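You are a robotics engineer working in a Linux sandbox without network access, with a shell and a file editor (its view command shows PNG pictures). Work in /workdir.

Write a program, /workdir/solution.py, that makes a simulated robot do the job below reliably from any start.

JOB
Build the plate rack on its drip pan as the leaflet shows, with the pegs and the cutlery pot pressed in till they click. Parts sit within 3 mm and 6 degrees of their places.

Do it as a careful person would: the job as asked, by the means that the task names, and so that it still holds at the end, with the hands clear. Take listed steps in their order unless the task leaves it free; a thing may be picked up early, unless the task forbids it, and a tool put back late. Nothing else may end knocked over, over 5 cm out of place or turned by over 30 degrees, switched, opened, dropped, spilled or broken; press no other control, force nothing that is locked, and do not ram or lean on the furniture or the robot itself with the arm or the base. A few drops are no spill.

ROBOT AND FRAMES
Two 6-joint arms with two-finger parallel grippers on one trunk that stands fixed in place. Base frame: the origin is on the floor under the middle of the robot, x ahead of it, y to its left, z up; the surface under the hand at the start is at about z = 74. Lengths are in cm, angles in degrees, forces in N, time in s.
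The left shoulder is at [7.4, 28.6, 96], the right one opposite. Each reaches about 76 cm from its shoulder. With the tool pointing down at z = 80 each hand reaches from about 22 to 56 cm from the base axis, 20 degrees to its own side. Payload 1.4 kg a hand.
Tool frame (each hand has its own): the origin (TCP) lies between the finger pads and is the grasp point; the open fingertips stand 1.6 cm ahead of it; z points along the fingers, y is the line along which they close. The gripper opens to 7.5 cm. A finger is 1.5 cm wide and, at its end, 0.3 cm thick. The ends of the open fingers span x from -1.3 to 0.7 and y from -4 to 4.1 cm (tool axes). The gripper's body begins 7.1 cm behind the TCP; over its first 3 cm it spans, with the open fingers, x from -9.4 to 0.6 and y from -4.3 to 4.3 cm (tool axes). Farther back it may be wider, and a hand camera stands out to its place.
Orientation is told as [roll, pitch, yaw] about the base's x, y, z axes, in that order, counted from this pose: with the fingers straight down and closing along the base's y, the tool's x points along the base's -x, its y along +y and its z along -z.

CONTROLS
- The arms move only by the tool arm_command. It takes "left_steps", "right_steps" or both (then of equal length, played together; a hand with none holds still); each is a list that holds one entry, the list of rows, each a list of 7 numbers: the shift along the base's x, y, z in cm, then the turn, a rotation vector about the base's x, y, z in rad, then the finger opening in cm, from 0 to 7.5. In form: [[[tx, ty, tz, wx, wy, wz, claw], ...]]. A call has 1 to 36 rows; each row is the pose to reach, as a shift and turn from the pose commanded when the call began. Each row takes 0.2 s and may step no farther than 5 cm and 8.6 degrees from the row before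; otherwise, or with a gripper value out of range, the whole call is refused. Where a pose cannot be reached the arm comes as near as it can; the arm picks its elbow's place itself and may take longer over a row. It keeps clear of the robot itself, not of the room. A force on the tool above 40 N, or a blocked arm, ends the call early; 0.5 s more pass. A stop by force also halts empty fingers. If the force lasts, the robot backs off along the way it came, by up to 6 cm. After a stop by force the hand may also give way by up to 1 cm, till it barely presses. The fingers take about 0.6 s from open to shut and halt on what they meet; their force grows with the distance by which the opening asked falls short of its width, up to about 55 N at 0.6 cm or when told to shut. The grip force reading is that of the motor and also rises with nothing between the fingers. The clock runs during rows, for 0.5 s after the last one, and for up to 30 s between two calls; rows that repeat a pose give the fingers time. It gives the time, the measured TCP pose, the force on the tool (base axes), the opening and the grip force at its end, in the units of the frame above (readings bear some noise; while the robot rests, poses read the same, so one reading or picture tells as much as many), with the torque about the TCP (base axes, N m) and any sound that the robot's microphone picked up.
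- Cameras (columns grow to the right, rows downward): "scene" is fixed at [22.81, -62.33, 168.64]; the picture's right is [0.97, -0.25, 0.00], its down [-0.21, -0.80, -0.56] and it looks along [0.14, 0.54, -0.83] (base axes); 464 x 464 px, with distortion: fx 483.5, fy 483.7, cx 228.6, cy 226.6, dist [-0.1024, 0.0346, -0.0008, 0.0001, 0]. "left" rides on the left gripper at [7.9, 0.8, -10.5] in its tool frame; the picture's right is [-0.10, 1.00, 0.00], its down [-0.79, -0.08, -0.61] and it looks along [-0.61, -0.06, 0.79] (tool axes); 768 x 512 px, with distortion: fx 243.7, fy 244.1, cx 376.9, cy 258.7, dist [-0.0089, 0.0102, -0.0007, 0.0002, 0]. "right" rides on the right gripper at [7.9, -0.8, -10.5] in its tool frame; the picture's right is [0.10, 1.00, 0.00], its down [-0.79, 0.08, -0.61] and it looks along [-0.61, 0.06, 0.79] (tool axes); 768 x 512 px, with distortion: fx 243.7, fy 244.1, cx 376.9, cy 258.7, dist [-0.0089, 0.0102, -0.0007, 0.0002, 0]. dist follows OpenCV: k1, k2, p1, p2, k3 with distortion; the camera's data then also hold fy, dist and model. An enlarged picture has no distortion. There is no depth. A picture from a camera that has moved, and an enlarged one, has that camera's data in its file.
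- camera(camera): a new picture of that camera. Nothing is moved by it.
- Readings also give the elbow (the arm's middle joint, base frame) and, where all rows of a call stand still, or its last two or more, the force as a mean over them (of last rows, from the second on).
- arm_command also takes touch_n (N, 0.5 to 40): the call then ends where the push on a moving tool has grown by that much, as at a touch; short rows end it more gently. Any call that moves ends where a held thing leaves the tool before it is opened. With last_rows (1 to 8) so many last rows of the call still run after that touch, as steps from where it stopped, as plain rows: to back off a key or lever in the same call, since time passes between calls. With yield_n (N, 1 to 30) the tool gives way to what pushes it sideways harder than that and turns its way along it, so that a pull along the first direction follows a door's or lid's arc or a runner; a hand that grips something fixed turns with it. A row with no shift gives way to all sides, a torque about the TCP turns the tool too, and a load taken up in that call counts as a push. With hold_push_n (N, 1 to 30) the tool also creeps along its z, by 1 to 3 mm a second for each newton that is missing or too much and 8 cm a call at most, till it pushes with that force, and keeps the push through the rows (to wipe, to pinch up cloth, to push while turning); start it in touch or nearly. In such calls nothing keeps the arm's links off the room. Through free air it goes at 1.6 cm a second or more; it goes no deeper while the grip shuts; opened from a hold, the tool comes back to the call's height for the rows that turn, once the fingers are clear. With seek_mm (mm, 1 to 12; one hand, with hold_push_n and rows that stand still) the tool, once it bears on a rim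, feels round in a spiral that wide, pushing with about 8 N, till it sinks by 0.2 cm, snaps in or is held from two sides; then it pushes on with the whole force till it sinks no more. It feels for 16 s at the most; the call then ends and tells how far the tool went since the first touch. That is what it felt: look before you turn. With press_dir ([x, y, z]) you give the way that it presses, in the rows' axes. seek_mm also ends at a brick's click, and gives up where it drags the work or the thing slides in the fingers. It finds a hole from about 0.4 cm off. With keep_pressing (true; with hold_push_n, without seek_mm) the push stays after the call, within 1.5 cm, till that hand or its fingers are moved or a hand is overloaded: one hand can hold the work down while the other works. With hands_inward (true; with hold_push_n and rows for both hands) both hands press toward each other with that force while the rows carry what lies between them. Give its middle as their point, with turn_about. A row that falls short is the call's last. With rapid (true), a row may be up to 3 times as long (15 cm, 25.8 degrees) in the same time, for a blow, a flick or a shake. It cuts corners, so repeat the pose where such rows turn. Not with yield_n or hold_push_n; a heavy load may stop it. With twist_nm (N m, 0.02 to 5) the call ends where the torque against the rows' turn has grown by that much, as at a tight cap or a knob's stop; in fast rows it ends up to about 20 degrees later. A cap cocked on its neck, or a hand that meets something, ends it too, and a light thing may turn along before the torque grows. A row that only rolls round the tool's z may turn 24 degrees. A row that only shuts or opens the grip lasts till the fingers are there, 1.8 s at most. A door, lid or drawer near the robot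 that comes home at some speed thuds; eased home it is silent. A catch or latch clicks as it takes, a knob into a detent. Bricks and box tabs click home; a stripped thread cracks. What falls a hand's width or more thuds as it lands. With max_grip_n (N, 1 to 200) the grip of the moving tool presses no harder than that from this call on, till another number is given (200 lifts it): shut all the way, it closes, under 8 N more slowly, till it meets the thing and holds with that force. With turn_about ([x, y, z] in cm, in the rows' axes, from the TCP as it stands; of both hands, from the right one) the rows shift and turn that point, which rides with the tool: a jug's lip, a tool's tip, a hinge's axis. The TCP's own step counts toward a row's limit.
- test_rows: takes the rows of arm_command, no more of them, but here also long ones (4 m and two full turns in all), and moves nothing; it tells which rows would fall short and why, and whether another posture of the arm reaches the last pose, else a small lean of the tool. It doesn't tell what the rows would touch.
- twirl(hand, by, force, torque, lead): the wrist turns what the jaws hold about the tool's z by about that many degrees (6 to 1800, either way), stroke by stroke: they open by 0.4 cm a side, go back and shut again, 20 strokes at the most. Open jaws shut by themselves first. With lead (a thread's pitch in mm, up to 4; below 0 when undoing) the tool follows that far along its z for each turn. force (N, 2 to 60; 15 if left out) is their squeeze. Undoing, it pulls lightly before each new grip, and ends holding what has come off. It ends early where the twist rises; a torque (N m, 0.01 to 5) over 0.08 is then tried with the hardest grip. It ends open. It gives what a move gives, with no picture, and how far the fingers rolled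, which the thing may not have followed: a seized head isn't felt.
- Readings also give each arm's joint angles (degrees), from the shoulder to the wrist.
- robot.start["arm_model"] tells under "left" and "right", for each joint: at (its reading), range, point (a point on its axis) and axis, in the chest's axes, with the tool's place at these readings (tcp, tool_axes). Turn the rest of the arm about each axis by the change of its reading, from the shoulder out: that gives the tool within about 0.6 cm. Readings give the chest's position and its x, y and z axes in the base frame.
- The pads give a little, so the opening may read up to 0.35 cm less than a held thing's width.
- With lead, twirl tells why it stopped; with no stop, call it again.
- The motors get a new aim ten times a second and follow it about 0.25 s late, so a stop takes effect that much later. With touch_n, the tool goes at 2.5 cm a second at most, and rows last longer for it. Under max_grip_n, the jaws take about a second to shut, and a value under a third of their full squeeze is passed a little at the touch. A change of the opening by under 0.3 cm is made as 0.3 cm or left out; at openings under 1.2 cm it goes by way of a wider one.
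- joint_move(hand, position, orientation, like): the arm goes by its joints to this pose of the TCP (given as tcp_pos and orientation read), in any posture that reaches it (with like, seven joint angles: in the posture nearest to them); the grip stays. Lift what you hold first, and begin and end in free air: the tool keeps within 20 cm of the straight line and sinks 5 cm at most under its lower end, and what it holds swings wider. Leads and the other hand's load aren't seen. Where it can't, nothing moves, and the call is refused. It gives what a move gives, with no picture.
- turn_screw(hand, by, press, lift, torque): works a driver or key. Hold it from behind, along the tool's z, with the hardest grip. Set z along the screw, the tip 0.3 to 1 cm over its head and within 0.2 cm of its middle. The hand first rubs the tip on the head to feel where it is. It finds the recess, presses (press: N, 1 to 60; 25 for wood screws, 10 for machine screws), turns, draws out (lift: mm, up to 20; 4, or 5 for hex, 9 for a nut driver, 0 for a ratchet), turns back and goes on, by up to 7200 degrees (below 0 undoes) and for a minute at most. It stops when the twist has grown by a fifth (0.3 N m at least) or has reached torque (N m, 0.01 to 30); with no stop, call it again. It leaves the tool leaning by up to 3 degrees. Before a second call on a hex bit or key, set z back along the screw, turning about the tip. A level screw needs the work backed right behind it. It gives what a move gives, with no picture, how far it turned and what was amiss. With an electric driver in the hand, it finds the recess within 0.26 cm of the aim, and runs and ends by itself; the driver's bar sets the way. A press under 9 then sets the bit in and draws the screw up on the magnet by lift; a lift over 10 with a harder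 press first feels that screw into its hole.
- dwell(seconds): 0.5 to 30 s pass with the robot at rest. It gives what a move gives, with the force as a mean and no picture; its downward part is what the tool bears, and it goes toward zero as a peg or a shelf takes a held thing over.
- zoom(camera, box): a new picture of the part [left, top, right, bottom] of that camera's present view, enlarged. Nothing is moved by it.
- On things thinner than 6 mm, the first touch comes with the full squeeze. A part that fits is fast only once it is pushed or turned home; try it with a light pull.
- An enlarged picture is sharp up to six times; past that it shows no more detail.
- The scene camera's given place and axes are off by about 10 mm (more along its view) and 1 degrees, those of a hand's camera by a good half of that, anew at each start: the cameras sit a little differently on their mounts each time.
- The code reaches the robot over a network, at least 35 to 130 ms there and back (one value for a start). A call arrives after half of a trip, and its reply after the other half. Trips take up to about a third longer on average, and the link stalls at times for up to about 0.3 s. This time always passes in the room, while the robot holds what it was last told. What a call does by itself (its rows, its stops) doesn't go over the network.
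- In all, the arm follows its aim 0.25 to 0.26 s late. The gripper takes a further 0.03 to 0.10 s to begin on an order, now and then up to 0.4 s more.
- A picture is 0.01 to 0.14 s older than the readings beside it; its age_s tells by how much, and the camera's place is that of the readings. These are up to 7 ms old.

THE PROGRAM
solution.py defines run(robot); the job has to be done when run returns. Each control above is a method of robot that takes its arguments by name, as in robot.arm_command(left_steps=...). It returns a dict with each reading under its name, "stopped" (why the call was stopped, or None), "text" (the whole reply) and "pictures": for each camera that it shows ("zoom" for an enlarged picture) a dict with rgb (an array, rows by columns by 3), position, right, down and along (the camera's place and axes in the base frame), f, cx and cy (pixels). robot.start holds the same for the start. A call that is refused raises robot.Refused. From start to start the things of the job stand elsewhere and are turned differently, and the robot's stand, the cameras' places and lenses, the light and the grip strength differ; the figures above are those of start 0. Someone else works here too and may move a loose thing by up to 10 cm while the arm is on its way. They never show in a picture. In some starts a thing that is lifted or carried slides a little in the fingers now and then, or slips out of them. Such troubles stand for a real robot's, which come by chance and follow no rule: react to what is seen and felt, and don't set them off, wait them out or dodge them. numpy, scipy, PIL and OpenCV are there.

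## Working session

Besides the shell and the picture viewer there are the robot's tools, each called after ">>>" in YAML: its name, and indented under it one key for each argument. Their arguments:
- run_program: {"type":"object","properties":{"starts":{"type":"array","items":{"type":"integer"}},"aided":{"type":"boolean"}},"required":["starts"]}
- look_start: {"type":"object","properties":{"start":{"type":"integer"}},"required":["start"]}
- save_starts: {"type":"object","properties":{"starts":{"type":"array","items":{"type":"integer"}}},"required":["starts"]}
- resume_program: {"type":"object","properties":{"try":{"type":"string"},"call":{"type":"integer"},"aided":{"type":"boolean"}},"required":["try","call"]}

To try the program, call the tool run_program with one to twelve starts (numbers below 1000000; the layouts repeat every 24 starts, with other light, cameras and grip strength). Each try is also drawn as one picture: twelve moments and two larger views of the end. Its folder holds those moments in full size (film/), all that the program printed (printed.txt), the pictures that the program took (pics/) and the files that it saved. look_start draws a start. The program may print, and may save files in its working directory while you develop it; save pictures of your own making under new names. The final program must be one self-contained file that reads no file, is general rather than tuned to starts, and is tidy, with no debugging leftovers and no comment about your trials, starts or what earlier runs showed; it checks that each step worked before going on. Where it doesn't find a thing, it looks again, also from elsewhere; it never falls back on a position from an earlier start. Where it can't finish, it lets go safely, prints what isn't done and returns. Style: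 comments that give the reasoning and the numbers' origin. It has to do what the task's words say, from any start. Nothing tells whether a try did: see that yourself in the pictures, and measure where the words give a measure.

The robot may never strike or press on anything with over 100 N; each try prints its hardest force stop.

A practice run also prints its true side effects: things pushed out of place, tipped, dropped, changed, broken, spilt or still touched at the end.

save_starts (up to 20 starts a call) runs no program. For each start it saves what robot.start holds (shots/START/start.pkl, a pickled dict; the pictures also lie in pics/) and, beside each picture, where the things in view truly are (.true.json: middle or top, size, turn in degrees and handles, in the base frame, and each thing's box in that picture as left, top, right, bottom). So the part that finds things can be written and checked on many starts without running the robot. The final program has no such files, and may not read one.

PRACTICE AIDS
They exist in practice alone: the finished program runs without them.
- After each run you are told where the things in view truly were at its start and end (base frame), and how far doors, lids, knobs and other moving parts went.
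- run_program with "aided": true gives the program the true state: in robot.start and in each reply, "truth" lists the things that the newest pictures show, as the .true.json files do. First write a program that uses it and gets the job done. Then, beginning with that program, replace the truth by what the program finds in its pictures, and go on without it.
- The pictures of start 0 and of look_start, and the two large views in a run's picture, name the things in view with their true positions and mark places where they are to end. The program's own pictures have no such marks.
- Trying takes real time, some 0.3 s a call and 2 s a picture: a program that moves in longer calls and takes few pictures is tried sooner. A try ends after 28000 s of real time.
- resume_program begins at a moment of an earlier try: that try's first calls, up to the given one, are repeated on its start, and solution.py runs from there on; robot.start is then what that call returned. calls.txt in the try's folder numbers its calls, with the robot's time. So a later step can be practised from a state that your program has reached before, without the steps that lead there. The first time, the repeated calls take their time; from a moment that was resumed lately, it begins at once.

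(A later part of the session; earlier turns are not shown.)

```bash
cd /workdir; cat src/f_* src/g_* src/h_*
```

```text
# ---------------------------------------------------------------------------------------------
# One arm: its errors, its moves and its camera
# ---------------------------------------------------------------------------------------------

# The true pose differs from the read one by: joint offsets; a wobble of the joints that changes
# as they move; sag under weight; a step of the arm's base; and a step of the camera's mount.
# The priors are the task's figures, shared out as fits to pictures of the kit share them out.
OFFSETS, WOBBLE, SAG, BASE, MOUNT = slice(0, 6), slice(6, 12), slice(12, 19), slice(19, 25), slice(25, 31)
WOBBLE_SPREAD = np.radians([0.12, 0.1, 0.1, 0.15, 0.15, 0.15])
PLAY = math.radians(0.14)  # the first joint's wobble is its backlash, this much to either side
ARM_PRIOR = block_diag(np.diag(np.radians([0.8, 0.8, 0.8, 1.8, 2.2, 2.8]) ** 2), np.diag(WOBBLE_SPREAD ** 2),
                       np.diag(np.radians([0.1, 0.15, 0.4, 0.8, 0.2, 0.2, 0.2]) ** 2),
                       spread(0.5, (0.8, 1.0, 0)), spread(0.6, 0.6))
FULL_OPEN = 7.5
# The joints are springs: N m per rad that they trail their aim, from the readings under a push.
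STIFFNESS = np.degrees([2.0, 6.2, 7.0, 0.23, 0.18, 0.1])
# Parts of the camera's picture to enlarge: all that the gripper leaves free, and the work at the fingertips.
WIDE, CLOSE = [84, 0, 684, 400], [168, 0, 600, 288]


class Failed(Exception):
    """A step did not work out; the job looks again and tries anew."""


class Missing(Failed):
    def __init__(self, things):
        super().__init__("the " + " and the ".join(thing.kind for thing in things) + " did not show where expected")
        self.things = things


class Arm:
    def __init__(self, robot, side, world):
        self.robot, self.side, self.world = robot, side, world
        self.linkage = Linkage(robot.start["arm_model"][side], np.array(robot.start["chest position"]))
        self.errors, self.slot, self.q = np.zeros(len(ARM_PRIOR)), None, np.zeros(6)
        self.load = np.zeros(6)  # N m on the joints from what the hand pushes on
        world.enter(self, ARM_PRIOR)
        self.take(robot.start)
        self.given_mount = inv(self.read) @ camera_pose(robot.start["pictures"][side])
        self.aim = self.read     # what the present command would read in free air, on average
        self.opening, self.clicks = FULL_OPEN, 0
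        self.tried = []          # tool poses that were tried for the part in hand and have not served

    # -- From readings to true poses and back

    def sag_slopes(self, q):
        """Joint turns per sag number: four joints flex with their load, three lie on one side of their play."""
        torque = (self.linkage.weight_torques(q) + self.load)[..., None] * np.eye(6)
        return np.concatenate([torque[..., 1:5], np.tanh(torque[..., 3:] / 0.1)], -1)

    def joint_errors(self, q):
        return self.errors[OFFSETS] + self.errors[WOBBLE] + self.sag_slopes(q) @ self.errors[SAG]

    def amend(self, step):
        self.errors = self.errors + step
        self.stance = nudged(pose(self.linkage.base), self.errors[BASE]) @ pose(-self.linkage.base)
        self.true_q = self.q + self.joint_errors(self.q)
        self.tool = self.stance @ self.linkage.chain(self.true_q)[0]

    @property
    def mount(self):
        return nudged(self.given_mount, self.errors[MOUNT])

    @property
    def eye(self):
        return self.tool @ self.mount

    @property
    def pose(self):
        return self.tool

    @property
    def shape(self):
        return Balls(hand_balls(self.width))

    def tool_slopes(self):
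        jacobian, out = self.linkage.jacobian(self.true_q), np.zeros((6, len(self.errors)))
        out[:, OFFSETS] = out[:, WOBBLE] = jacobian
        out[:, SAG], out[:, BASE] = jacobian @ self.sag_slopes(self.q), carried(self.tool[:3, 3] - self.linkage.base)
        return out

    def mount_slopes(self):
        out = np.zeros((6, len(self.errors)))
        out[:, MOUNT] = in_axes(self.tool)
        return out

    def joints_for(self, tools):
        """The joint readings at which the tool truly has these poses."""
        q = self.linkage.joints(inv(self.stance) @ tools)
        return q - self.joint_errors(q - self.errors[OFFSETS])

    def tools_at(self, q):
        return self.stance @ self.linkage.chain(q + self.joint_errors(q))[0]

    def rewobble(self, keep, fresh, mean):
        slot, step = self.slot[WOBBLE], np.zeros(len(self.errors))
        self.world.remap(slot, self.world.wide(slot, keep * np.eye(6)), np.diag(fresh ** 2))
        step[WOBBLE] = mean - self.errors[WOBBLE]
        self.amend(step)

    def unsettle(self, keep, size=1.0):
        """Part of the wobble is drawn anew, `size` times as wide as in free air."""
        self.rewobble(keep, math.sqrt(1 - keep ** 2) * size * WOBBLE_SPREAD, keep * self.errors[WOBBLE])

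    def take(self, reply):
        orientation = Rotation.from_euler("xyz", reply[self.side + "_orientation"], degrees=True).as_matrix()
        self.read = pose(reply[self.side + "_tcp_pos"], orientation @ FINGERS_DOWN)
        self.width = reply[self.side + "_grip_width"]
        self.force = np.array(reply.get(self.side + "_mean force") or reply[self.side + "_ft_force"], float)
        turned, self.q = self.linkage.joints(self.read) - self.q, self.linkage.joints(self.read)
        # The wobble is mostly new after the joints have turned by 20 degrees.
        keep = np.full(6, 0.93 * math.exp(-norm(turned) / 0.35))
        fresh, mean = np.sqrt(1 - keep ** 2) * WOBBLE_SPREAD, keep * self.errors[WOBBLE]
        # No weight loads the first joint, so in a slow turn its link stays put till the motor has crossed the play.
        left = self.errors[WOBBLE][0] - turned[0]
        keep[0], fresh[0], mean[0] = (0, WOBBLE_SPREAD[0], 0) if abs(turned[0]) > 12 * PLAY else (
            0.95 if abs(left) < PLAY else 0.3, 0.3 * PLAY, np.clip(left, -PLAY, PLAY))
        self.rewobble(keep, fresh, mean)

    # -- Moves

    def send(self, steps, opening=None, free=True):
        """Play steps from the commanded pose. Each move lands about 0.6 mm off by chance and keeps about
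        half of the last one's miss, so a reading in free air counts for 0.6 in what the aim is taken to be."""
        self.opening = float(np.clip(self.opening if opening is None else opening, 0, FULL_OPEN))
        rows = [[*map(float, step), self.opening] for step in steps]
        reply = self.robot.arm_command(**{self.side + "_steps": [rows]})
        self.take(reply)
        miss, balked = gap(self.read, nudged(self.aim, steps[-1])), "out of reach" in reply["text"]
        self.aim = nudged(nudged(self.aim, steps[-1]), miss * (1 if reply["stopped"] or balked else 0.6 * free))
        self.clicks += any("heard" in line and ("snap" in line or "click" in line) for line in reply["text"].splitlines())
        if reply["stopped"]:
            raise Failed(f"the {self.side} arm stopped: {reply['stopped']}")
        if balked and norm(miss[:3]) > 0.5:
            raise Failed(f"the {self.side} arm fell short")

    def follow(self, legs, pace=3.5):
        """Go along legs of joint readings at up to `pace` cm a row. The arm lags a quarter of a
        second and would cut corners, so each leg starts and ends slowly."""
        poses = []
        for leg in legs:
            tools = self.linkage.chain(leg)[0]
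            steps = np.array([gap(b, a) for a, b in zip(tools, tools[1:])])
            run = np.r_[0, np.cumsum(np.maximum(norm(steps[:, :3]) / pace, norm(steps[:, 3:]) / 0.125))]
            speeds = np.minimum(1, np.arange(1, math.ceil(run[-1]) + 3) * 0.4)
            at = np.cumsum(np.minimum(speeds, speeds[::-1]))
            poses.extend(self.linkage.chain(np.array([np.interp(at * run[-1] / at[-1], run, q) for q in leg.T]).T)[0])
        start = self.aim
        for first in range(0, len(poses), 36):
            self.send([gap(tool, start) for tool in poses[first:first + 36]], free=first + 36 >= len(poses))
            start = poses[first:first + 36][-1]

    def line(self, tool, pace=2.0):
        """Move the tool straight toward a true pose, as far as the joints allow. Tells whether they allow all of it."""
        step = gap(tool, self.tool)
        leg = self.joints_for(np.array([nudged(self.tool, step * part) for part in np.linspace(0, 1, 12)]))
        slack = self.linkage.slack(leg)
        count = np.cumprod(slack >= min(0.5, slack[0])).sum()
        if count > 1:
            self.follow([leg[:count]], pace)
        return count == len(leg)

    def steer(self, tool, free=True):
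        """A short, slow step to a true pose, and a rest. The first joint's motor takes up its play where the
        link has to turn, and else waits in the middle of it. The aim allows for the springs' giving way to the load."""
        q = self.joints_for(tool)
        q[0] += self.errors[WOBBLE][0] + np.clip(3 * (q[0] - self.q[0]), -PLAY, PLAY)
        step = gap(self.linkage.chain(q - self.load / STIFFNESS)[0], self.aim)
        count = min(35, 2 + int(max(norm(step[:3]) / 0.5, norm(step[3:]) / 0.05)))
        self.send([step * part for part in [*np.linspace(0, 1, count + 1)[1:], 1]], free=free)

    def settle(self, tool, within):
        """Bring the tool's point to within so many cm of its place, or as near as two steps get."""
        for _ in range(2):
            if norm(gap(tool, self.tool)[:3]) > within:
                self.steer(tool)

    def push(self, tool, force, through):
        """Hold the tool at its true pose against an upward force on the line through a point."""
        _, points, axes = self.linkage.chain(self.q)
        self.load = (np.cross(through - points, force * UP) * axes).sum(-1) / 100
        self.steer(tool, free=False)

    def grip(self, opening):
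        self.send([np.zeros(6)], opening, free=False)

    # -- The camera

    def picture(self, box):
        view = View(next(iter(self.robot.zoom(camera=self.side, box=box)["pictures"].values())), self.eye)
        view.arm, view.q = self, self.q
        return view


# ---------------------------------------------------------------------------------------------
# Keeping clear
# ---------------------------------------------------------------------------------------------

FAR = 4.0         # cm of clearance beyond which more makes no difference
LINK = 4.0        # radius of the wrist's motors and the forearm
CRUISE = 8.0      # cm over the table: above anything that may lie there unnoticed
# The robot's chest plate and the posts of its arms. The controller stops a hand 1 to 3.5 cm short of the plate.
PLATE = Shape(plain=[((0, 0, 78.7), (32.2, 90, 2.6))])
CHEST = Shape(rods=[(6, y, 80, 100, 5.5) for y in (-30, 30)], plain=PLATE.plain)
KEEP_OUT = 3.5


def link_points(linkage, tools):
    """For each tool pose, points in the wrist's motors and the forearm."""
    _, joint, axis = linkage.chain(linkage.joints(tools))
    return np.stack([joint[:, 4] + 7 * axis[:, 4], joint[:, 3], 0.8 * joint[:, 3] + 0.2 * joint[:, 2]], 1)


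def arm_solid(arm, tool, opening):
    """An arm as something for the other one to keep clear of, with the pose of that solid."""
    links = apply(inv(tool), link_points(arm.linkage, tool[None])[0])
    return Balls(np.r_[hand_balls(opening), np.c_[links, [LINK] * len(links)]]), tool


def riding(tools, balls):
    """The middles of balls that ride with the tool, for each tool pose."""
    return balls[:, :3] @ np.swapaxes(tools[..., :3, :3], -1, -2) + tools[..., None, :3, 3]


class Room:
    """A snapshot of what there is to run into: the table, and solids with their poses."""

    def __init__(self, solids):
        self.solids = [(solid, inv(frame)) for solid, frame in solids]

    def distance(self, points):
        flat = points.reshape(-1, 3)
        out = flat[:, 2] - TABLE_Z
        for solid, back in self.solids:
            local = apply(back, flat)
            near = np.flatnonzero(((local > solid.low - FAR - LINK) & (local < solid.high + FAR + LINK)).all(1))
            out[near] = np.minimum(out[near], solid.distance(local[near]))
        return out.reshape(points.shape[:-1])

    def clearance(self, arm, tools, balls):
        """For each tool pose: how near the balls or the arm's links come to anything."""
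        links = self.distance(link_points(arm.linkage, tools)).min(1) - LINK
        return np.minimum(np.minimum(FAR, links), (self.distance(riding(tools, balls)) - balls[:, 3]).min(1))

    def route(self, arm, goal, balls):
        """Legs of joint readings from where the arm is to the goal: the shortest way, over a few
        poses above and inward of both ends, that gains clearance and height as it leaves the ends."""
        def heights(tools):
            return (riding(tools, balls)[..., 2] - balls[:, 3]).min(1) - TABLE_Z

        ends = np.array([arm.tool, goal])
        vias = [ends]
        for end in [*ends, nudged(arm.tool, gap(goal, arm.tool) / 2)]:
            inward = unit((arm.linkage.base - end[:3, 3]) * [1, 1, 0])
            vias.append([pose(up * UP + back * inward) @ end for up in (2, 4, 8, 13, 19) for back in (0, 3, 7, 14)])
        vias.append([tool_pose(arm.linkage.base + yawed(way) @ [32, 0, 6], way, 25) for way in (-50, -25, 0, 25, 50)])
        tools = np.concatenate(vias)
        q, free = arm.joints_for(tools), self.clearance(arm, tools, balls)
        usable = (arm.linkage.slack(q) > 2) & (free > min(2.0, free[:2].min()) - 0.15)
        usable[:2] = True
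        q, tools = q[usable], tools[usable]
        cost = cdist(tools[:, :3, 3], tools[:, :3, 3]) + 12 * cdist(q, q) + 6
        checked = {}
        while True:
            lengths, before = dijkstra(cost, indices=0, return_predecessors=True)
            hops, node = [], 1
            while node:
                hops, node = [(before[node], node)] + hops, before[node]
            for a, b in hops:
                if (a, b) not in checked:
                    leg = np.linspace(q[a], q[b], int(cost[a, b] / 1.5))
                    along = arm.tools_at(leg)
                    away, clear = cdist(along[:, :3, 3], ends[:, :3, 3]), self.clearance(arm, along, balls)
                    lack = max((np.minimum(2.0, (free[:2] + 0.25 * away).min(1)) - clear).max(),
                               0.2 * (np.minimum(CRUISE, (heights(ends) + 0.5 * away).min(1)) - heights(along)).max())
                    checked[a, b] = leg, clear.min() > min(0.5, free[:2].min() - 0.3)
                    # A way that lacks some of the margin is a last resort, and one that touches is none.
                    if lack > 0.15 or not checked[a, b][1]:
                        cost[a, b] += 300 * lack + (0 if checked[a, b][1] else 1e5)
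                        break
            else:
                if not all(checked[hop][1] for hop in hops):
                    raise Failed(f"the {arm.side} arm finds no free way")
                return [checked[hop][0] for hop in hops]


# ---------------------------------------------------------------------------------------------
# Ways to hold the parts, and to pass them from hand to hand
# ---------------------------------------------------------------------------------------------

LIFT, BACK = 3.0, 7.0  # cm that a part rises to come free, and that the empty hand comes from along its fingers
HAND_OVER = 3.0        # what passing a part costs, in the units of the other costs


class Handling:
    """How a kind of part is held: the least and the most that the fingers span on it, how much
    wider they open, the turns about its z that leave it looking the same, and the grasps. Each
    grasp is the tool's pose in the part's frame, with a cost for carrying and one for fitting."""

    def __init__(self, widths, spare, spins, grasps):
        self.widths, self.opening = widths, min(FULL_OPEN, max(widths) + spare)
        self.spins = np.array([pose(rotation=yawed(spin)) for spin in spins])
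        self.grasps, self.carrying, self.fitting = (np.array(column) for column in zip(*grasps))

    def fills(self, width):
        """Whether the fingers may be holding such a part; the pads give by up to 0.35 cm."""
        return min(self.widths) - 0.5 < width < max(self.widths) + 0.3

    def fits(self, grasp):
        """Whether the fingers come from far enough above the part to fit it."""
        return grasp[2, 2] < -0.3


def bar_grasps(reach):
    """Across the bar, with the fingertips' lowest corner 5 mm above its underside."""
    return [(tool_pose([x, 0, 0.5 + 1.6 * math.cos(tilt) + 0.6 * abs(math.sin(tilt))], heading, lean),
             0.02 * abs(lean - 10) + 0.012 * x * x, 0.01 * abs(lean - 10) + 0.05 * abs(x))
            for heading in (0, 180) for x in np.linspace(-reach, reach, 9) for lean in (-25, -12, 0, 10, 20, 30, 40, 48)
            for tilt in [math.radians(lean)]]


def pin_grasps():
    """A foot that lies across the way of the arm, too far off for a steep hand or too near the chest, by a pin."""
    return [(tool_pose([x, 0, FOOT[2] + 0.7], heading, lean) @ pose((-0.3, 0, -1.2)),
             2.0 + 0.02 * abs(lean) + 0.2 * abs(x), 1.0 + 0.1 * abs(x))
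            for x in PIN_X for heading in (60, 90, 120) for lean in (-10, 5, 25, 35, 45)]


def upright_grasps(heights, leans):
    """From above. At a lean of 11 degrees the softest joint, the wrist's pitch, stands right over the push."""
    return [(tool_pose([0, 0, z], 0, lean), 0.15 * k, 0.02 * abs(lean - 15) + 0.0006 * (lean - 15) ** 2)
            for k, z in enumerate(heights) for lean in leans]


def side_grasps(heights, radius):
    """For a part that lies, with the fingertips 2.5 mm above what it lies on or higher. They don't
    serve to press it home, so the other hand has to take it over."""
    return [(pose([0, 0, z], turn([0, side * math.pi / 2, 0]))
             @ tool_pose([0, 0, max(0, 0.25 - radius + 1.6 * math.cos(tilt) + 0.6 * abs(math.sin(tilt)))], 0, lean),
             0.3 + 0.02 * abs(lean - 10), np.inf)
            for z in heights for side in (-1, 1) for lean in (-15, 0, 15, 30, 42) for tilt in [math.radians(lean)]]


ROUND = range(0, 360, 10)
LEANS = (-12, 0, 15, 25, 33, 40, 46, 52, 57, 62)
HANDLING = {
    "foot": Handling([2 * PIN_RADIUS, FOOT[1]], 1.8, (0, 180), bar_grasps(8) + pin_grasps()),
    "plain rail": Handling([RAIL[1]], 1.8, (0, 180), bar_grasps(12)),
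    "green rail": Handling([RAIL[1]], 1.8, (0,), bar_grasps(12)),
    "long peg": Handling([2 * PEG_RADIUS], 1.9, ROUND, upright_grasps((7.5, 9.2), LEANS) + side_grasps((2, 5, 9), PEG_RADIUS)),
    "short peg": Handling([2 * PEG_RADIUS, 2 * CAP_RADIUS], 1.7, ROUND,
                          upright_grasps([PEG_HEIGHT["short peg"] - CAP_HEIGHT / 2], LEANS) + side_grasps((1.2, 5.8), PEG_RADIUS)),
    "pot": Handling([2 * POT_RADIUS], 1.7, ROUND, upright_grasps((6.6, 7.6), LEANS[:7]) + side_grasps((2.2, 4, 6.5), POT_RADIUS)),
}


def backed(tools, distance):
    return tools @ pose(-distance * UP)


def strain(arm, tools, margin=1.0):
    """A cost for nearness to the joints' limits and for a bent wrist; inf where out of reach."""
    q = arm.joints_for(tools)
    slack = arm.linkage.slack(q)
    return np.where(slack > 4 * margin, 6 / np.maximum(slack, 3) + 0.3 * norm(q[..., 4:]), np.inf)


def tightness(clearance):
    return np.where(clearance > 0.2, 0.3 / np.maximum(clearance, 0.2), np.inf)


def stances(arm, room, kind, frame, grasps, margin=1.0):
    """For each grasp of a part that rests at this pose: the cost of its best spin, and that spin.
    Plans keep the full margins, so that a grasp that turns out a little off still serves."""
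    how = HANDLING[kind]
    tools, hand = frame @ how.spins @ grasps[:, None], hand_balls(how.opening)
    passed = np.array([tools, raised(tools, LIFT / 2), raised(tools, LIFT), backed(tools, BACK / 2), backed(tools, BACK)])
    # The fingers must point down and close about level.
    cost, within = np.full(tools.shape[:2], np.inf), (tools[..., 2, 2] < -0.3) & (abs(tools[..., 2, 1]) < 0.5)
    cost[within] = strain(arm, passed[:, within], margin).max(0) + 3 * abs(tools[within][:, 2, 1])
    within = np.isfinite(cost)
    if within.any():
        free = room.clearance(arm, passed[:, within].reshape(-1, 4, 4), hand).reshape(len(passed), -1).min(0)
        to_chest = (PLATE.distance(riding(tools[within], hand).reshape(-1, 3)).reshape(len(free), -1) - hand[:, 3]).min(1)
        cost[within] += tightness(free + 0.6 * (1 - margin)) + 4 * np.maximum(0, KEEP_OUT - to_chest)
        for tried in arm.tried:  # what failed once is shunned, within about 2 cm and 12 degrees
            off = (tools[within] - tried)[:, :3] / [0.3, 0.3, 0.3, 2]
            cost[within] += 1.5 * np.exp(-(off ** 2).sum((1, 2)))
    return cost.min(1), how.spins[cost.argmin(1)]


def meeting_poses(arm):
    """Tool poses high over the middle of the table, in which an arm can offer a part."""
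    side = math.copysign(1, arm.linkage.base[1])
    tools = np.array([tool_pose([x, 4 * side, z], -side * heading, lean) @ pose(rotation=yawed(roll))
                      for x, z in ((31, 100), (38, 102)) for heading in (20, 55, 90) for lean in (15, 40, 65, 90)
                      for roll in (-90, -45, 0, 45, 90)])
    cost = np.maximum(strain(arm, tools), strain(arm, backed(tools, BACK)))
    return tools[cost < 1.2], cost[cost < 1.2]


def takeovers(giver, taker, kind, grasp):
    """The giver holds a part by this grasp. For each meeting pose, and each grasp and spin of the
    taker: the cost of taking it over there. Also returns the meeting poses."""
    how = HANDLING[kind]
    theirs, (meetings, cost) = how.spins @ how.grasps[:, None], meeting_poses(giver)
    hand, free = hand_balls(how.opening), np.full(theirs.shape[:2], FAR)
    hand = np.r_[hand, hand_balls(min(how.widths))[hand[:, 2] > -4]]
    for mine, other in ((0, 0), (0, 2), (2, 0), (0, BACK), (BACK, 0)):
        points = riding(inv(backed(grasp, mine)) @ backed(theirs[free > 0.5], other), hand)
        free[free > 0.5] = np.minimum(free[free > 0.5], (Balls(hand).distance(points.reshape(-1, 3)).reshape(-1, len(hand)) - hand[:, 3]).min(1))
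    tools = (meetings @ inv(grasp))[:, None] @ theirs[free > 0.5]
    out = np.full((len(meetings), *free.shape), np.inf)
    out[:, free > 0.5] = (np.maximum(strain(taker, tools), strain(taker, backed(tools, BACK))) + cost[:, None]
                          + 2 * tightness(free[free > 0.5] - 0.29) + HAND_OVER)
    return out + how.carrying[:, None], meetings
```

```bash
cd /workdir; cat src/i_* src/j_*
```

```text
# ---------------------------------------------------------------------------------------------
# Finding a thing whose place is unknown
# ---------------------------------------------------------------------------------------------

TABLE_LOW, TABLE_HIGH = np.array([8, -70]), np.array([82, 86])  # all that the arms can get at
PLAN_LEVEL, PLAN_SCALE = TABLE_Z + 1.8, 8  # plans are drawn for the height of a rail, at 8 pixels a cm
ON_SOMETHING = TABLE_Z + 0.4               # midway between the table and a board
CONVINCING = 0.40                          # things rate 0.55 to 0.8 where they are, and under 0.4 elsewhere


class Look:
    """What a kind of thing is sought by: its resting pose and how unsure that is (in its own axes),
    the outline that shows from above at one height, and the turns that this outline cannot tell.
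    A bar that lies along the edge of a board is rolled by about `roll` degrees either way."""

    def __init__(self, rest, cov, rows, turns=(0,), roll=0, sweep=180, least=0.3):
        self.cov, self.rows, self.turns, self.sweep, self.least = cov, rows, turns, sweep, least
        self.rests = [rest] + [rest @ pose(1.5 * UP, turn([math.radians(side * roll), 0, 0])) @ pose(-1.5 * UP)
                               for side in (-1, 1) if roll]


def top_rows(kind, z):
    rows = SHAPES[kind].outline(np.array([0, 0, 1000.0]))
    return rows[(abs(rows[:, 2] - z) < 0.01) & (abs(rows[:, 5]) < 0.1)]


def lying(radius, length):
    """A round part on its side, with its axis along x."""
    return pose((-length / 2, 0, ON_SOMETHING + radius), turn([0, math.pi / 2, 0]))


def peg_look(length):
    rows = [stroke([(0, side * PEG_RADIUS, 0), (0, side * PEG_RADIUS, length)], (0, side, 0)) for side in (-1, 1)]
    rows += [stroke([(0, -0.5, z), (0, 0.5, z)], (0, 0, z), spacing=0.2) for z in (-0.6, length)]
    return Look(lying(PEG_RADIUS, length), spread((1.5, 0.5, 0.8), (3, 6, 0.1)), np.vstack(rows), (0, 180))


FLAT = spread((0.6, 0.6, 0.02), (0.02, 0.02, 2))
LOOKS = {
    "pan": Look(pose(TABLE_Z * UP), FLAT, top_rows("pan", PAN_RIM)),
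    "stand": Look(pose(TABLE_Z * UP), FLAT, top_rows("stand", BOARD[2]), sweep=360),
    "foot": Look(pose(ON_SOMETHING * UP), spread(0.5, (10, 2, 2)), top_rows("foot", FOOT[2]), roll=22),
    "plain rail": Look(pose(ON_SOMETHING * UP), spread(0.5, (6, 2, 2)), top_rows("plain rail", RAIL[2]), roll=16),
    "green rail": Look(pose(ON_SOMETHING * UP), spread(0.5, (6, 2, 2)), top_rows("plain rail", RAIL[2]), (0, 180), roll=16),
    "pot": Look(lying(POT_RADIUS, POT_HEIGHT), spread((0.4, 0.8, 0.8), (12, 3, 0.1)), None, range(0, 360, 20), least=0.07),
    **{kind: peg_look(height) for kind, height in PEG_HEIGHT.items()},
}


def plan_of(view, things):
    """The view as from a camera in the same place that looks straight down, so that a flat outline
    looks alike wherever it lies. The known things are masked, except the flat ones that others lie on."""
    foot = view.eye[:2, 3]
    low, high = np.maximum(TABLE_LOW, foot.round() - 48), np.minimum(TABLE_HIGH, foot.round() + 48)
    x, y = np.meshgrid(np.arange(low[0], high[0], 1 / PLAN_SCALE), np.arange(high[1], low[1], -1 / PLAN_SCALE))
    pixels = view.project(np.dstack([x, y, 0 * x + PLAN_LEVEL]))
    plan = View({"rgb": view.sample(pixels, view.rgb), "f": PLAN_SCALE * (view.eye[2, 3] - PLAN_LEVEL),
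                 "cx": PLAN_SCALE * (foot[0] - low[0]), "cy": PLAN_SCALE * (high[1] - foot[1])},
                pose(view.eye[:3, 3], np.diag([1, -1, -1])))
    plan.faint, plan.covered = view.faint, np.uint8(~view.shows(pixels))
    corners = np.array(list(itertools.product((-1, 1), repeat=3)))
    for thing in things:
        for middle, half in zip(thing.shape.middles, thing.shape.halves):
            points = apply(thing.pose, middle + corners * (half + 0.15))
            if half[2] > 0.5 and points[:, 2].max() < view.eye[2, 3] - 3:
                cv2.fillConvexPoly(plan.covered, cv2.convexHull(plan.project(points).astype(np.int32)), 1)
    return plan


def outline_scores(look, plan, yaws):
    """How well the outline meets edges, for each yaw and every fourth pixel. What is masked gets
    the score of plain clutter, so that a thing is neither lost nor made up there."""
    maps, pad, clutter = plan.edge_maps(4), 25 * PLAN_SCALE // 2, 64
    height, width = maps.shape[1:]
    maps = np.pad(np.where(plan.covered[::2, ::2], np.uint8(clutter), maps), ((0, 0), (pad, pad), (pad, pad)),
                  constant_values=clutter)
    rows = look.rows[::len(look.rows) // 110 + 1]
    scores = np.zeros((len(yaws), height // 2, width // 2), np.float32)
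    for score, yaw in zip(scores, yaws):
        at, normal, _, _ = plan.lay_out(rows, pose((*plan.eye[:2, 3], 0), yawed(yaw)) @ look.rests[0])
        for layer, (x, y) in zip(edge_bins(normal), np.round((at - plan.centre) / 2).astype(int).clip(-pad, pad) + pad):
            score += maps[layer, y:y + height:2, x:x + width:2]
    return scores / (255 * len(rows))


def dot_scores(plan):
    """How thickly small dark dots lie, for every fourth pixel: the pot is known by its holes."""
    light = cv2.GaussianBlur(plan.lab[..., 0], (0, 0), 0.7)
    xx, yy, xy = (cv2.Sobel(light, -1, *order, scale=0.25) for order in ((2, 0), (0, 2), (1, 1)))
    hollow = np.maximum(0, (xx + yy) / 2 - np.hypot((xx - yy) / 2, xy)) ** 2 * (plan.covered == 0)
    return cv2.GaussianBlur(hollow / (hollow + 4), (0, 0), 1.5 * PLAN_SCALE)[None, ::4, ::4]


def sightings(look, plan, count):
    """The best few spots in the plan, as scores and poses on the floor."""
    yaws = np.arange(0, look.sweep, 3.0)
    scores = dot_scores(plan) if look.rows is None else outline_scores(look, plan, yaws)
    level = apply(look.rests[0], (0, 0, 0) if look.rows is None else look.rows[0, :3])[2]
    peaks = np.argwhere(scores == ndimage.maximum_filter(scores, (7, 5, 5), mode="wrap"))
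    return [(scores[k, y, x], pose((*plan.on_level((4 * x + 0.5, 4 * y + 0.5), level)[:2], 0), yawed(yaws[k])))
            for k, y, x in peaks[np.argsort(-scores[tuple(peaks.T)])[:count]]]


def replay(views):
    """Each view in turn, while its arm is thought of as being where it took it."""
    for view in views:
        arm, now = view.arm, view.arm.q
        arm.q = view.q
        arm.unsettle(0)
        view.eye = arm.eye
        yield view
        arm.q = now
        arm.unsettle(0)


def is_green(thing, view):
    """By the hue of its top: bare wood has 70 to 100 degrees in Lab, the green rail about 175."""
    pixels = view.project(apply(thing.frame, np.linspace((-13, 0.9, RAIL[2]), (13, 0.9, RAIL[2]), 40)))
    shown = view.shows(pixels)
    return shown.any() and yaw_of(np.median(view.sample(pixels[:, None], view.lab)[shown, 0, 1:], 0) @ yawed(45)[:2, :2]) % 360 > 90


def rating(world, thing, views):
    """Fit the thing in the first view and, if it shows there, in the next three. Tells how well its outline
    and its marks meet edges; a thing of which little shows rates lower. The other views have to agree."""
    if not all([world.see(thing, view, firm=True) for view in replay(views[:1])]):
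        return 0
    if "rail" in thing.kind and is_green(thing, views[0]) != ("green" in thing.kind):
        return 0
    first = thing.last_fit
    fits = [(True, first)] + [(world.see(thing, view, firm=True), thing.last_fit) for view in replay(views[1:4])]
    others = Room([(other.shape, other.pose) for other in world.things if other is not thing])
    balls = thing.shape.balls()
    sunk = others.distance(apply(thing.frame, 0.6 * thing.shape.middles[:1]))[0] < -0.1
    if sunk or (others.distance(apply(thing.frame, balls[:, :3])) - balls[:, 3]).min() > BOARD[2] + 0.7:
        return 0  # nothing lies inside another thing, or floats higher than a board would hold it
    met, marked = np.hstack([[fit.met, fit.marked] for _, fit in fits if fit])
    marked = marked if marked.any() else 1 - marked
    value = math.sqrt(met.sum() / (len(met) + 30) * (met @ marked) / (marked.sum() + 10))
    if value > CONVINCING:
        fits += [(world.see(thing, view, firm=True), thing.last_fit) for view in replay(views[4:])]
    return value * (np.mean([shown for shown, fit in fits if fit]) > 0.45)


def candidates(world, look, views):
    """Distinct spots, the likeliest first, each with the view that showed it and the others, the nearest first."""
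    seen = [(score, spot, view) for view in replay(views) for score, spot in sightings(look, plan_of(view, world.things), 5)]
    taken = []
    for score, spot, view in sorted(seen, key=lambda sighting: -sighting[0]):
        if score > look.least and sum(norm(spot[:2, 3] - other[:2, 3]) < 2.5 and abs(spot[:2, 0] @ other[:2, 1]) < 0.12 for other in taken) < 2:
            taken.append(spot)
            middle = spot[:3, 3] + PLAN_LEVEL * UP
            yield spot, sorted(views, key=lambda other: (other is not view, not other.shows(other.project(middle), 20),
                                                         norm(other.eye[:3, 3] - middle)))


def find(world, thing, views):
    """Enter the thing where the views show its kind best; tells whether they do show it."""
    look, before, last = LOOKS[thing.kind], world.state(), thing.frame
    spots, best, state = list(itertools.islice(candidates(world, look, views), 12)), CONVINCING, None
    for rest in look.rests:
        for count, ((spot, order), yaw) in enumerate(itertools.product(spots, look.turns), 1):
            thing.frame = frame = spot @ pose(rotation=yawed(yaw)) @ rest
            world.enter(thing, in_axes(frame) @ look.cov @ in_axes(frame).T + spread((0.5, 0.5, 0), 0))
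            value = rating(world, thing, order)
            if value > best:
                best, state = value, world.state()
            world.revert(before)
            if state and count >= 6 and yaw == look.turns[-1]:
                break
        if best > PLAIN:
            break
    thing.frame = last
    world.revert(state or before)
    return state is not None


def review(world, views):
    """Go over the views twice more with open mind. The first of them were read with the arms' errors
    still unknown, and an edge that was mistaken then would otherwise hold the filter off the truth."""
    for _ in range(2):
        for arm in {view.arm for view in views}:
            joints = arm.slot[:MOUNT.start]
            world.cov[np.ix_(joints, joints)] += ARM_PRIOR[:MOUNT.start, :MOUNT.start] / 4
        for thing in world.things:
            world.loosen([thing], LOOKS[thing.kind].cov / 4)
        for view in replay(views):
            for thing in world.things:
                world.see(thing, view, firm=True)


# ---------------------------------------------------------------------------------------------
# The two arms at the table: looking, travelling, taking and passing things
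# ---------------------------------------------------------------------------------------------

LEAFLET = Shape(plain=[((-30, 5, 16), (54, 10, 34))])  # with room for its spread, in a frame that leans back
LEAFLET_AT = pose((0, 20, 0), turn([-0.38, 0, 0]))     # from the peg stand
# Moves that may have gone unseen: of a part between the pads (tool axes), and of one that lies about.
# A thing that was moved farther than that counts as missing and is sought anew.
SLIDE = spread((0.6, 0.05, 0.6), (0.5, 5, 0.5))
NUDGE = spread((0.4, 0.4, 0.05), (0.3, 0.3, 2))
# Poses, in a thing's own frame, at which it looks much the same: a hole or a pin farther on, or end for end.
BY_HOLES = [pose((x, 0, 0)) for x in (-9.75, -4.75, 4.75, 9.75)]
LOOKALIKES = {"foot": [pose((x, 0, 0)) for x in PIN_X[::2]], "plain rail": BY_HOLES,
              "green rail": BY_HOLES + [pose(rotation=yawed(180))], "pot": [pose(POT_HEIGHT * UP, turn([math.pi, 0, 0]))],
              "pan": BY_HOLES[1:3] + [pose((0, y, 0)) for y in PIN_X[::2]]}
# Places to look from, mirrored for the two arms: degrees inward about the shoulder, radius, height,
# lean, and degrees that the camera glances inward. Each spot of the table shows from two or more.
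STATIONS = [(35, 27, 100, 12, 0), (45, 30, 93, 20, -30), (40, 35, 101, 25, 20), (35, 24, 97, -12, 0), (15, 35, 101, 25, -25),
            (5, 27, 100, 12, 0), (-10, 22, 97, -12, 0), (-15, 35, 101, 25, 25), (-40, 35, 101, 25, 0), (-45, 24, 97, -5, 0)]


def between_pads(thing, cov):
    """A covariance in the axes of the tool that holds the thing, put into the thing's own."""
    return in_axes(thing.frame).T @ cov @ in_axes(thing.frame)


def framing(thing):
    return WIDE if thing.kind == "foot" or "rail" in thing.kind else CLOSE


class Bench:
    def __init__(self, robot):
        self.world = World()
        self.arms = [Arm(robot, side, self.world) for side in ("left", "right")]
        self.pan, self.stand = Thing("pan"), Thing("stand")
        self.kit = [self.pan, self.stand] + [Thing(kind) for kind in ("green rail", "plain rail", "plain rail", "foot", "foot", "pot")]
        self.view, self.surveys = None, 0

    def other(self, arm):
        return self.arms[arm is self.arms[0]]

    def held(self, arm):
        return next((thing for thing in self.world.things if thing.holder is arm), None)

    def room(self, *solids, without=None):
        """All that stands on the table, and any further solids. A fixture that is being sought still counts where it was."""
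        things = dict.fromkeys([*self.world.things, self.stand, self.pan, *self.pan.riders])
        solids += tuple((thing.shape, thing.frame) for thing in things
                        if thing.frame is not None and not thing.holder and thing is not without)
        leaflet = [(LEAFLET, self.stand.frame @ LEAFLET_AT)] if self.stand.frame is not None else []
        return Room([*solids, *leaflet, (CHEST, pose())])

    def surroundings(self, arm):
        """The room with the other arm in it, and the balls of this hand and its load."""
        other, load, balls = self.other(arm), self.held(arm), hand_balls(max(arm.width, arm.opening))
        if load:
            own = load.shape.balls()
            balls = np.r_[balls, np.c_[apply(load.frame, own[:, :3]), own[:, 3]]]
        return self.room(arm_solid(other, other.tool, other.width)), balls

    def travel(self, arm, goal, pace=3.5):
        room, balls = self.surroundings(arm)
        arm.follow(room.route(arm, goal, balls), pace)

    def first_free(self, arm, tools, wanted):
        """The first of the tool poses that is in reach and has the wanted clearance, or None."""
        (room, balls), tools = self.surroundings(arm), np.array(tools)
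        good = np.isfinite(strain(arm, tools)) & (room.clearance(arm, tools, balls) > wanted)
        return tools[good.argmax()] if good.any() else None

    def park(self, arm):
        way = math.copysign(55, arm.linkage.base[1])
        goal = tool_pose(arm.linkage.base + yawed(way) @ [27, 0, 3], way, 10)
        if norm(gap(goal, arm.tool)) > 6:
            self.travel(arm, goal)

    # -- Looking

    def look(self, arm, box, watched=(), fingers=False):
        """Take a picture and learn from all that shows in it; returns what did. The rack and the fixtures
        come first, as they tell where the camera is. The watched things may have been moved a little."""
        world, load, astray = self.world, self.held(arm), {thing: NUDGE for thing in watched}
        if load and not HANDLING[load.kind].fills(arm.width):
            raise Missing([load])
        self.view = view = arm.picture(box)
        if fingers:
            world.see_fingers(view)
        view.cover_gripper(arm.mount, arm.width, 0.2)
        if load:
            astray[load] = between_pads(load, SLIDE)
        order, seen = [thing for thing in world.things if thing.holder in (None, arm)], []
        for thing in order:
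            thing.last_fit = None
        # One part of the rack may show a single edge and be fitted to the wrong one, so first all count together.
        if self.pan in order and self.pan.riders:
            if world.see(self.pan, view, astray.pop(self.pan, None), self.pan.riders):
                seen.append(self.pan)
            else:
                order = [thing for thing in order if thing not in (self.pan, *self.pan.riders)]
        first = [*reversed(self.pan.riders), self.pan, self.stand]
        order.sort(key=lambda thing: first.index(thing) if thing in first else len(first) + (thing is load))
        seen += [thing for thing in order if world.see(thing, view, astray.get(thing))]
        view.eye = arm.eye
        return seen

    def confirm(self, arm, box, *things):
        """Look, and if need be again with less trust in the arm, before giving up on the things' places."""
        for box in (box, WIDE):
            seen = self.look(arm, box, things)
            if all(thing in seen for thing in things):
                return
            arm.unsettle(0.3, 3)
        raise Missing([thing for thing in things if thing not in seen])

    def rule_out_lookalikes(self, thing):
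        if thing.kind in LOOKALIKES and self.world.swap_if_better(thing, self.view, LOOKALIKES[thing.kind]):
            raise Failed(f"the {thing.kind} lies otherwise than it seemed")

    def lose(self, thing):
        for member in (thing, *thing.riders):
            self.world.forget(member)
        thing.sought = False

    def survey(self):
        """Look at all of the table, each time from slightly other places. Returns the views,
        and gives up on the places of the things that mostly didn't show where they should."""
        views, verdicts, aside = [], {thing: [] for thing in self.world.things}, (0, 9, -9)[self.surveys % 3]
        for arm in self.arms:
            self.park(self.other(arm))
            inward = -math.copysign(1, arm.linkage.base[1])
            arm.opening = arm.opening if self.held(arm) else FULL_OPEN
            for count, (azimuth, radius, z, lean, glance) in enumerate(STATIONS):
                x, y, _ = arm.linkage.base + yawed(inward * (azimuth + aside)) @ [radius + abs(aside) / 3, 0, 0]
                tool = self.first_free(arm, [tool_pose([x, y, z + up], inward * (azimuth + glance), lean) for up in (0, 4)], 2.5)
                if tool is not None:
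                    self.travel(arm, tool)
                    seen = self.look(arm, WIDE, fingers=not self.surveys and count < 3)
                    views.append(self.view)
                    for thing in verdicts:
                        verdicts[thing] += [thing in seen] if thing.last_fit and not thing.holder else []
        self.surveys += 1
        for thing, shown in verdicts.items():
            if len(shown) > 2 and np.mean(shown) < 0.3 and thing not in self.pan.riders:
                self.lose(thing)
        return views

    # -- Taking and passing

    def close_on(self, arm, thing, grasp, lying=True):
        """From back along the fingers, go in by sight and shut them on the thing."""
        how = HANDLING[thing.kind]
        arm.opening = how.opening
        arm.tried.append(thing.frame @ grasp)
        self.travel(arm, backed(thing.frame @ grasp, BACK))
        self.confirm(arm, WIDE, thing)
        if lying:
            self.rule_out_lookalikes(thing)
        arm.settle(backed(thing.frame @ grasp, BACK), 0.4)
        if not arm.line(thing.frame @ grasp):
            raise Failed(f"the {thing.kind} is out of the {arm.side} arm's reach")
        self.confirm(arm, framing(thing), thing)
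        arm.settle(thing.frame @ grasp, 0.17)
        arm.grip(0)
        if not how.fills(arm.width):
            raise Missing([thing])

    def take(self, arm, thing):
        """The thing now rides with the hand. The pads have centred it and squared it to themselves."""
        self.world.hand_over(thing, arm)
        self.world.loosen([thing], between_pads(thing, spread((0.08, 0.3, 0.08), (2, 0.7, 2))))

    def pick(self, arm, thing, grasp):
        self.park(self.other(arm))
        self.close_on(arm, thing, grasp)
        thing.origin = thing.frame
        self.take(arm, thing)
        arm.line(raised(arm.tool, LIFT))
        self.confirm(arm, framing(thing), thing)

    def pass_over(self, thing, meeting, grasp):
        giver, taker = thing.holder, self.other(thing.holder)
        self.travel(giver, meeting)
        self.confirm(giver, framing(thing), thing)
        self.world.hand_over(thing, None)
        try:
            self.close_on(taker, thing, grasp, lying=False)
        except Failed:
            self.world.hand_over(thing, giver)
            raise
        self.take(taker, thing)
        giver.grip(HANDLING[thing.kind].opening)
        giver.line(backed(giver.tool, BACK))
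        self.park(giver)
        self.confirm(taker, framing(thing), thing)

    def descend(self, thing, frame, reach):
        """Aim the held thing at a pose and then ever lower, by `reach` at most, till it is held up: till
        the arm trails by more than friction explains, or pushes. A harder push would bend the wrist."""
        arm, idle = thing.holder, thing.holder.force[2]
        for depth in np.arange(0, reach, 0.33):
            arm.steer(raised(frame, -depth) @ inv(thing.frame), free=False)
            if thing.pose[2, 3] > frame[2, 3] - depth + 0.45 or arm.force[2] > idle + 7:
                break
        arm.unsettle(0.5, 2)
        self.world.loosen([thing], between_pads(thing, spread(0.03, 0.2)))

    def let_go(self, thing):
        arm = thing.holder
        if norm(gap(arm.aim, arm.read)[:3]) > 0.25:
            arm.steer(arm.tool, free=False)  # a hand that still pushes would drop as it opens
        self.world.hand_over(thing, None)
        self.world.loosen([thing], spread(0.12, 1))
        arm.grip(HANDLING[thing.kind].opening)
        arm.unsettle(0, 1.5)
        arm.line(backed(arm.tool, BACK))

    def set_down(self, thing):
        """Put a held thing back where it was taken from, or else on the nearest free spot."""
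        arm, balls = thing.holder, thing.shape.balls()
        lowest = (apply(thing.pose, balls[:, :3])[:, 2] - balls[:, 3]).min()
        spots = [pose((x, y, TABLE_Z - lowest)) @ thing.pose
                 for x, y in sorted(itertools.product(range(-20, 21, 4), repeat=2), key=norm)]
        tools = raised(np.r_[thing.origin @ HANDLING[thing.kind].spins, spots], LIFT) @ inv(thing.frame)
        tool = self.first_free(arm, tools, 1.0)
        if tool is None:
            raise Failed(f"there is no room to set the {thing.kind} down")
        rest = raised(tool, -LIFT) @ thing.frame
        self.travel(arm, tool)
        self.look(arm, framing(thing))
        self.descend(thing, raised(rest, 1.8), 3)
        self.let_go(thing)

    def onward(self, giver, kind, grasp, finish, again):
        """The best way to pass a part to the other hand, and if need be and `again` back once more,
        given each arm's cost to finish with each grasp: its cost, meeting pose and the taker's grasp."""
        how, taker = HANDLING[kind], self.other(giver)
        cost, meetings = takeovers(giver, taker, kind, grasp)
        least, rest = cost.min((0, 2)), finish[taker].copy()
        if again and np.isinf(least + rest).all():
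            for k in np.argsort(least)[:min(8, np.isfinite(least).sum())]:
                rest[k] = self.onward(taker, kind, how.grasps[k], finish, False)[0]
        cost += rest[:, None]
        for m, k, s in zip(*np.unravel_index(np.argsort(cost, None)[:min(30, np.isfinite(cost).sum())], cost.shape)):
            frame, theirs = meetings[m] @ inv(grasp), how.spins[s] @ how.grasps[k]
            tools = np.array([frame @ theirs, backed(frame @ theirs, BACK), meetings[m], backed(meetings[m], BACK)])
            room, hand = self.room(arm_solid(giver, meetings[m], how.opening)), hand_balls(how.opening)
            if (room.clearance(taker, tools[:2], hand).min() > 0.3 and self.room().clearance(giver, tools[2:], hand).min() > 2
                    and self.room().distance(np.r_[riding(tools[0], hand), apply(frame, SHAPES[kind].balls()[:, :3])]).min() > 4):
                return cost[m, k, s], meetings[m], theirs
        return np.inf, None, None
```

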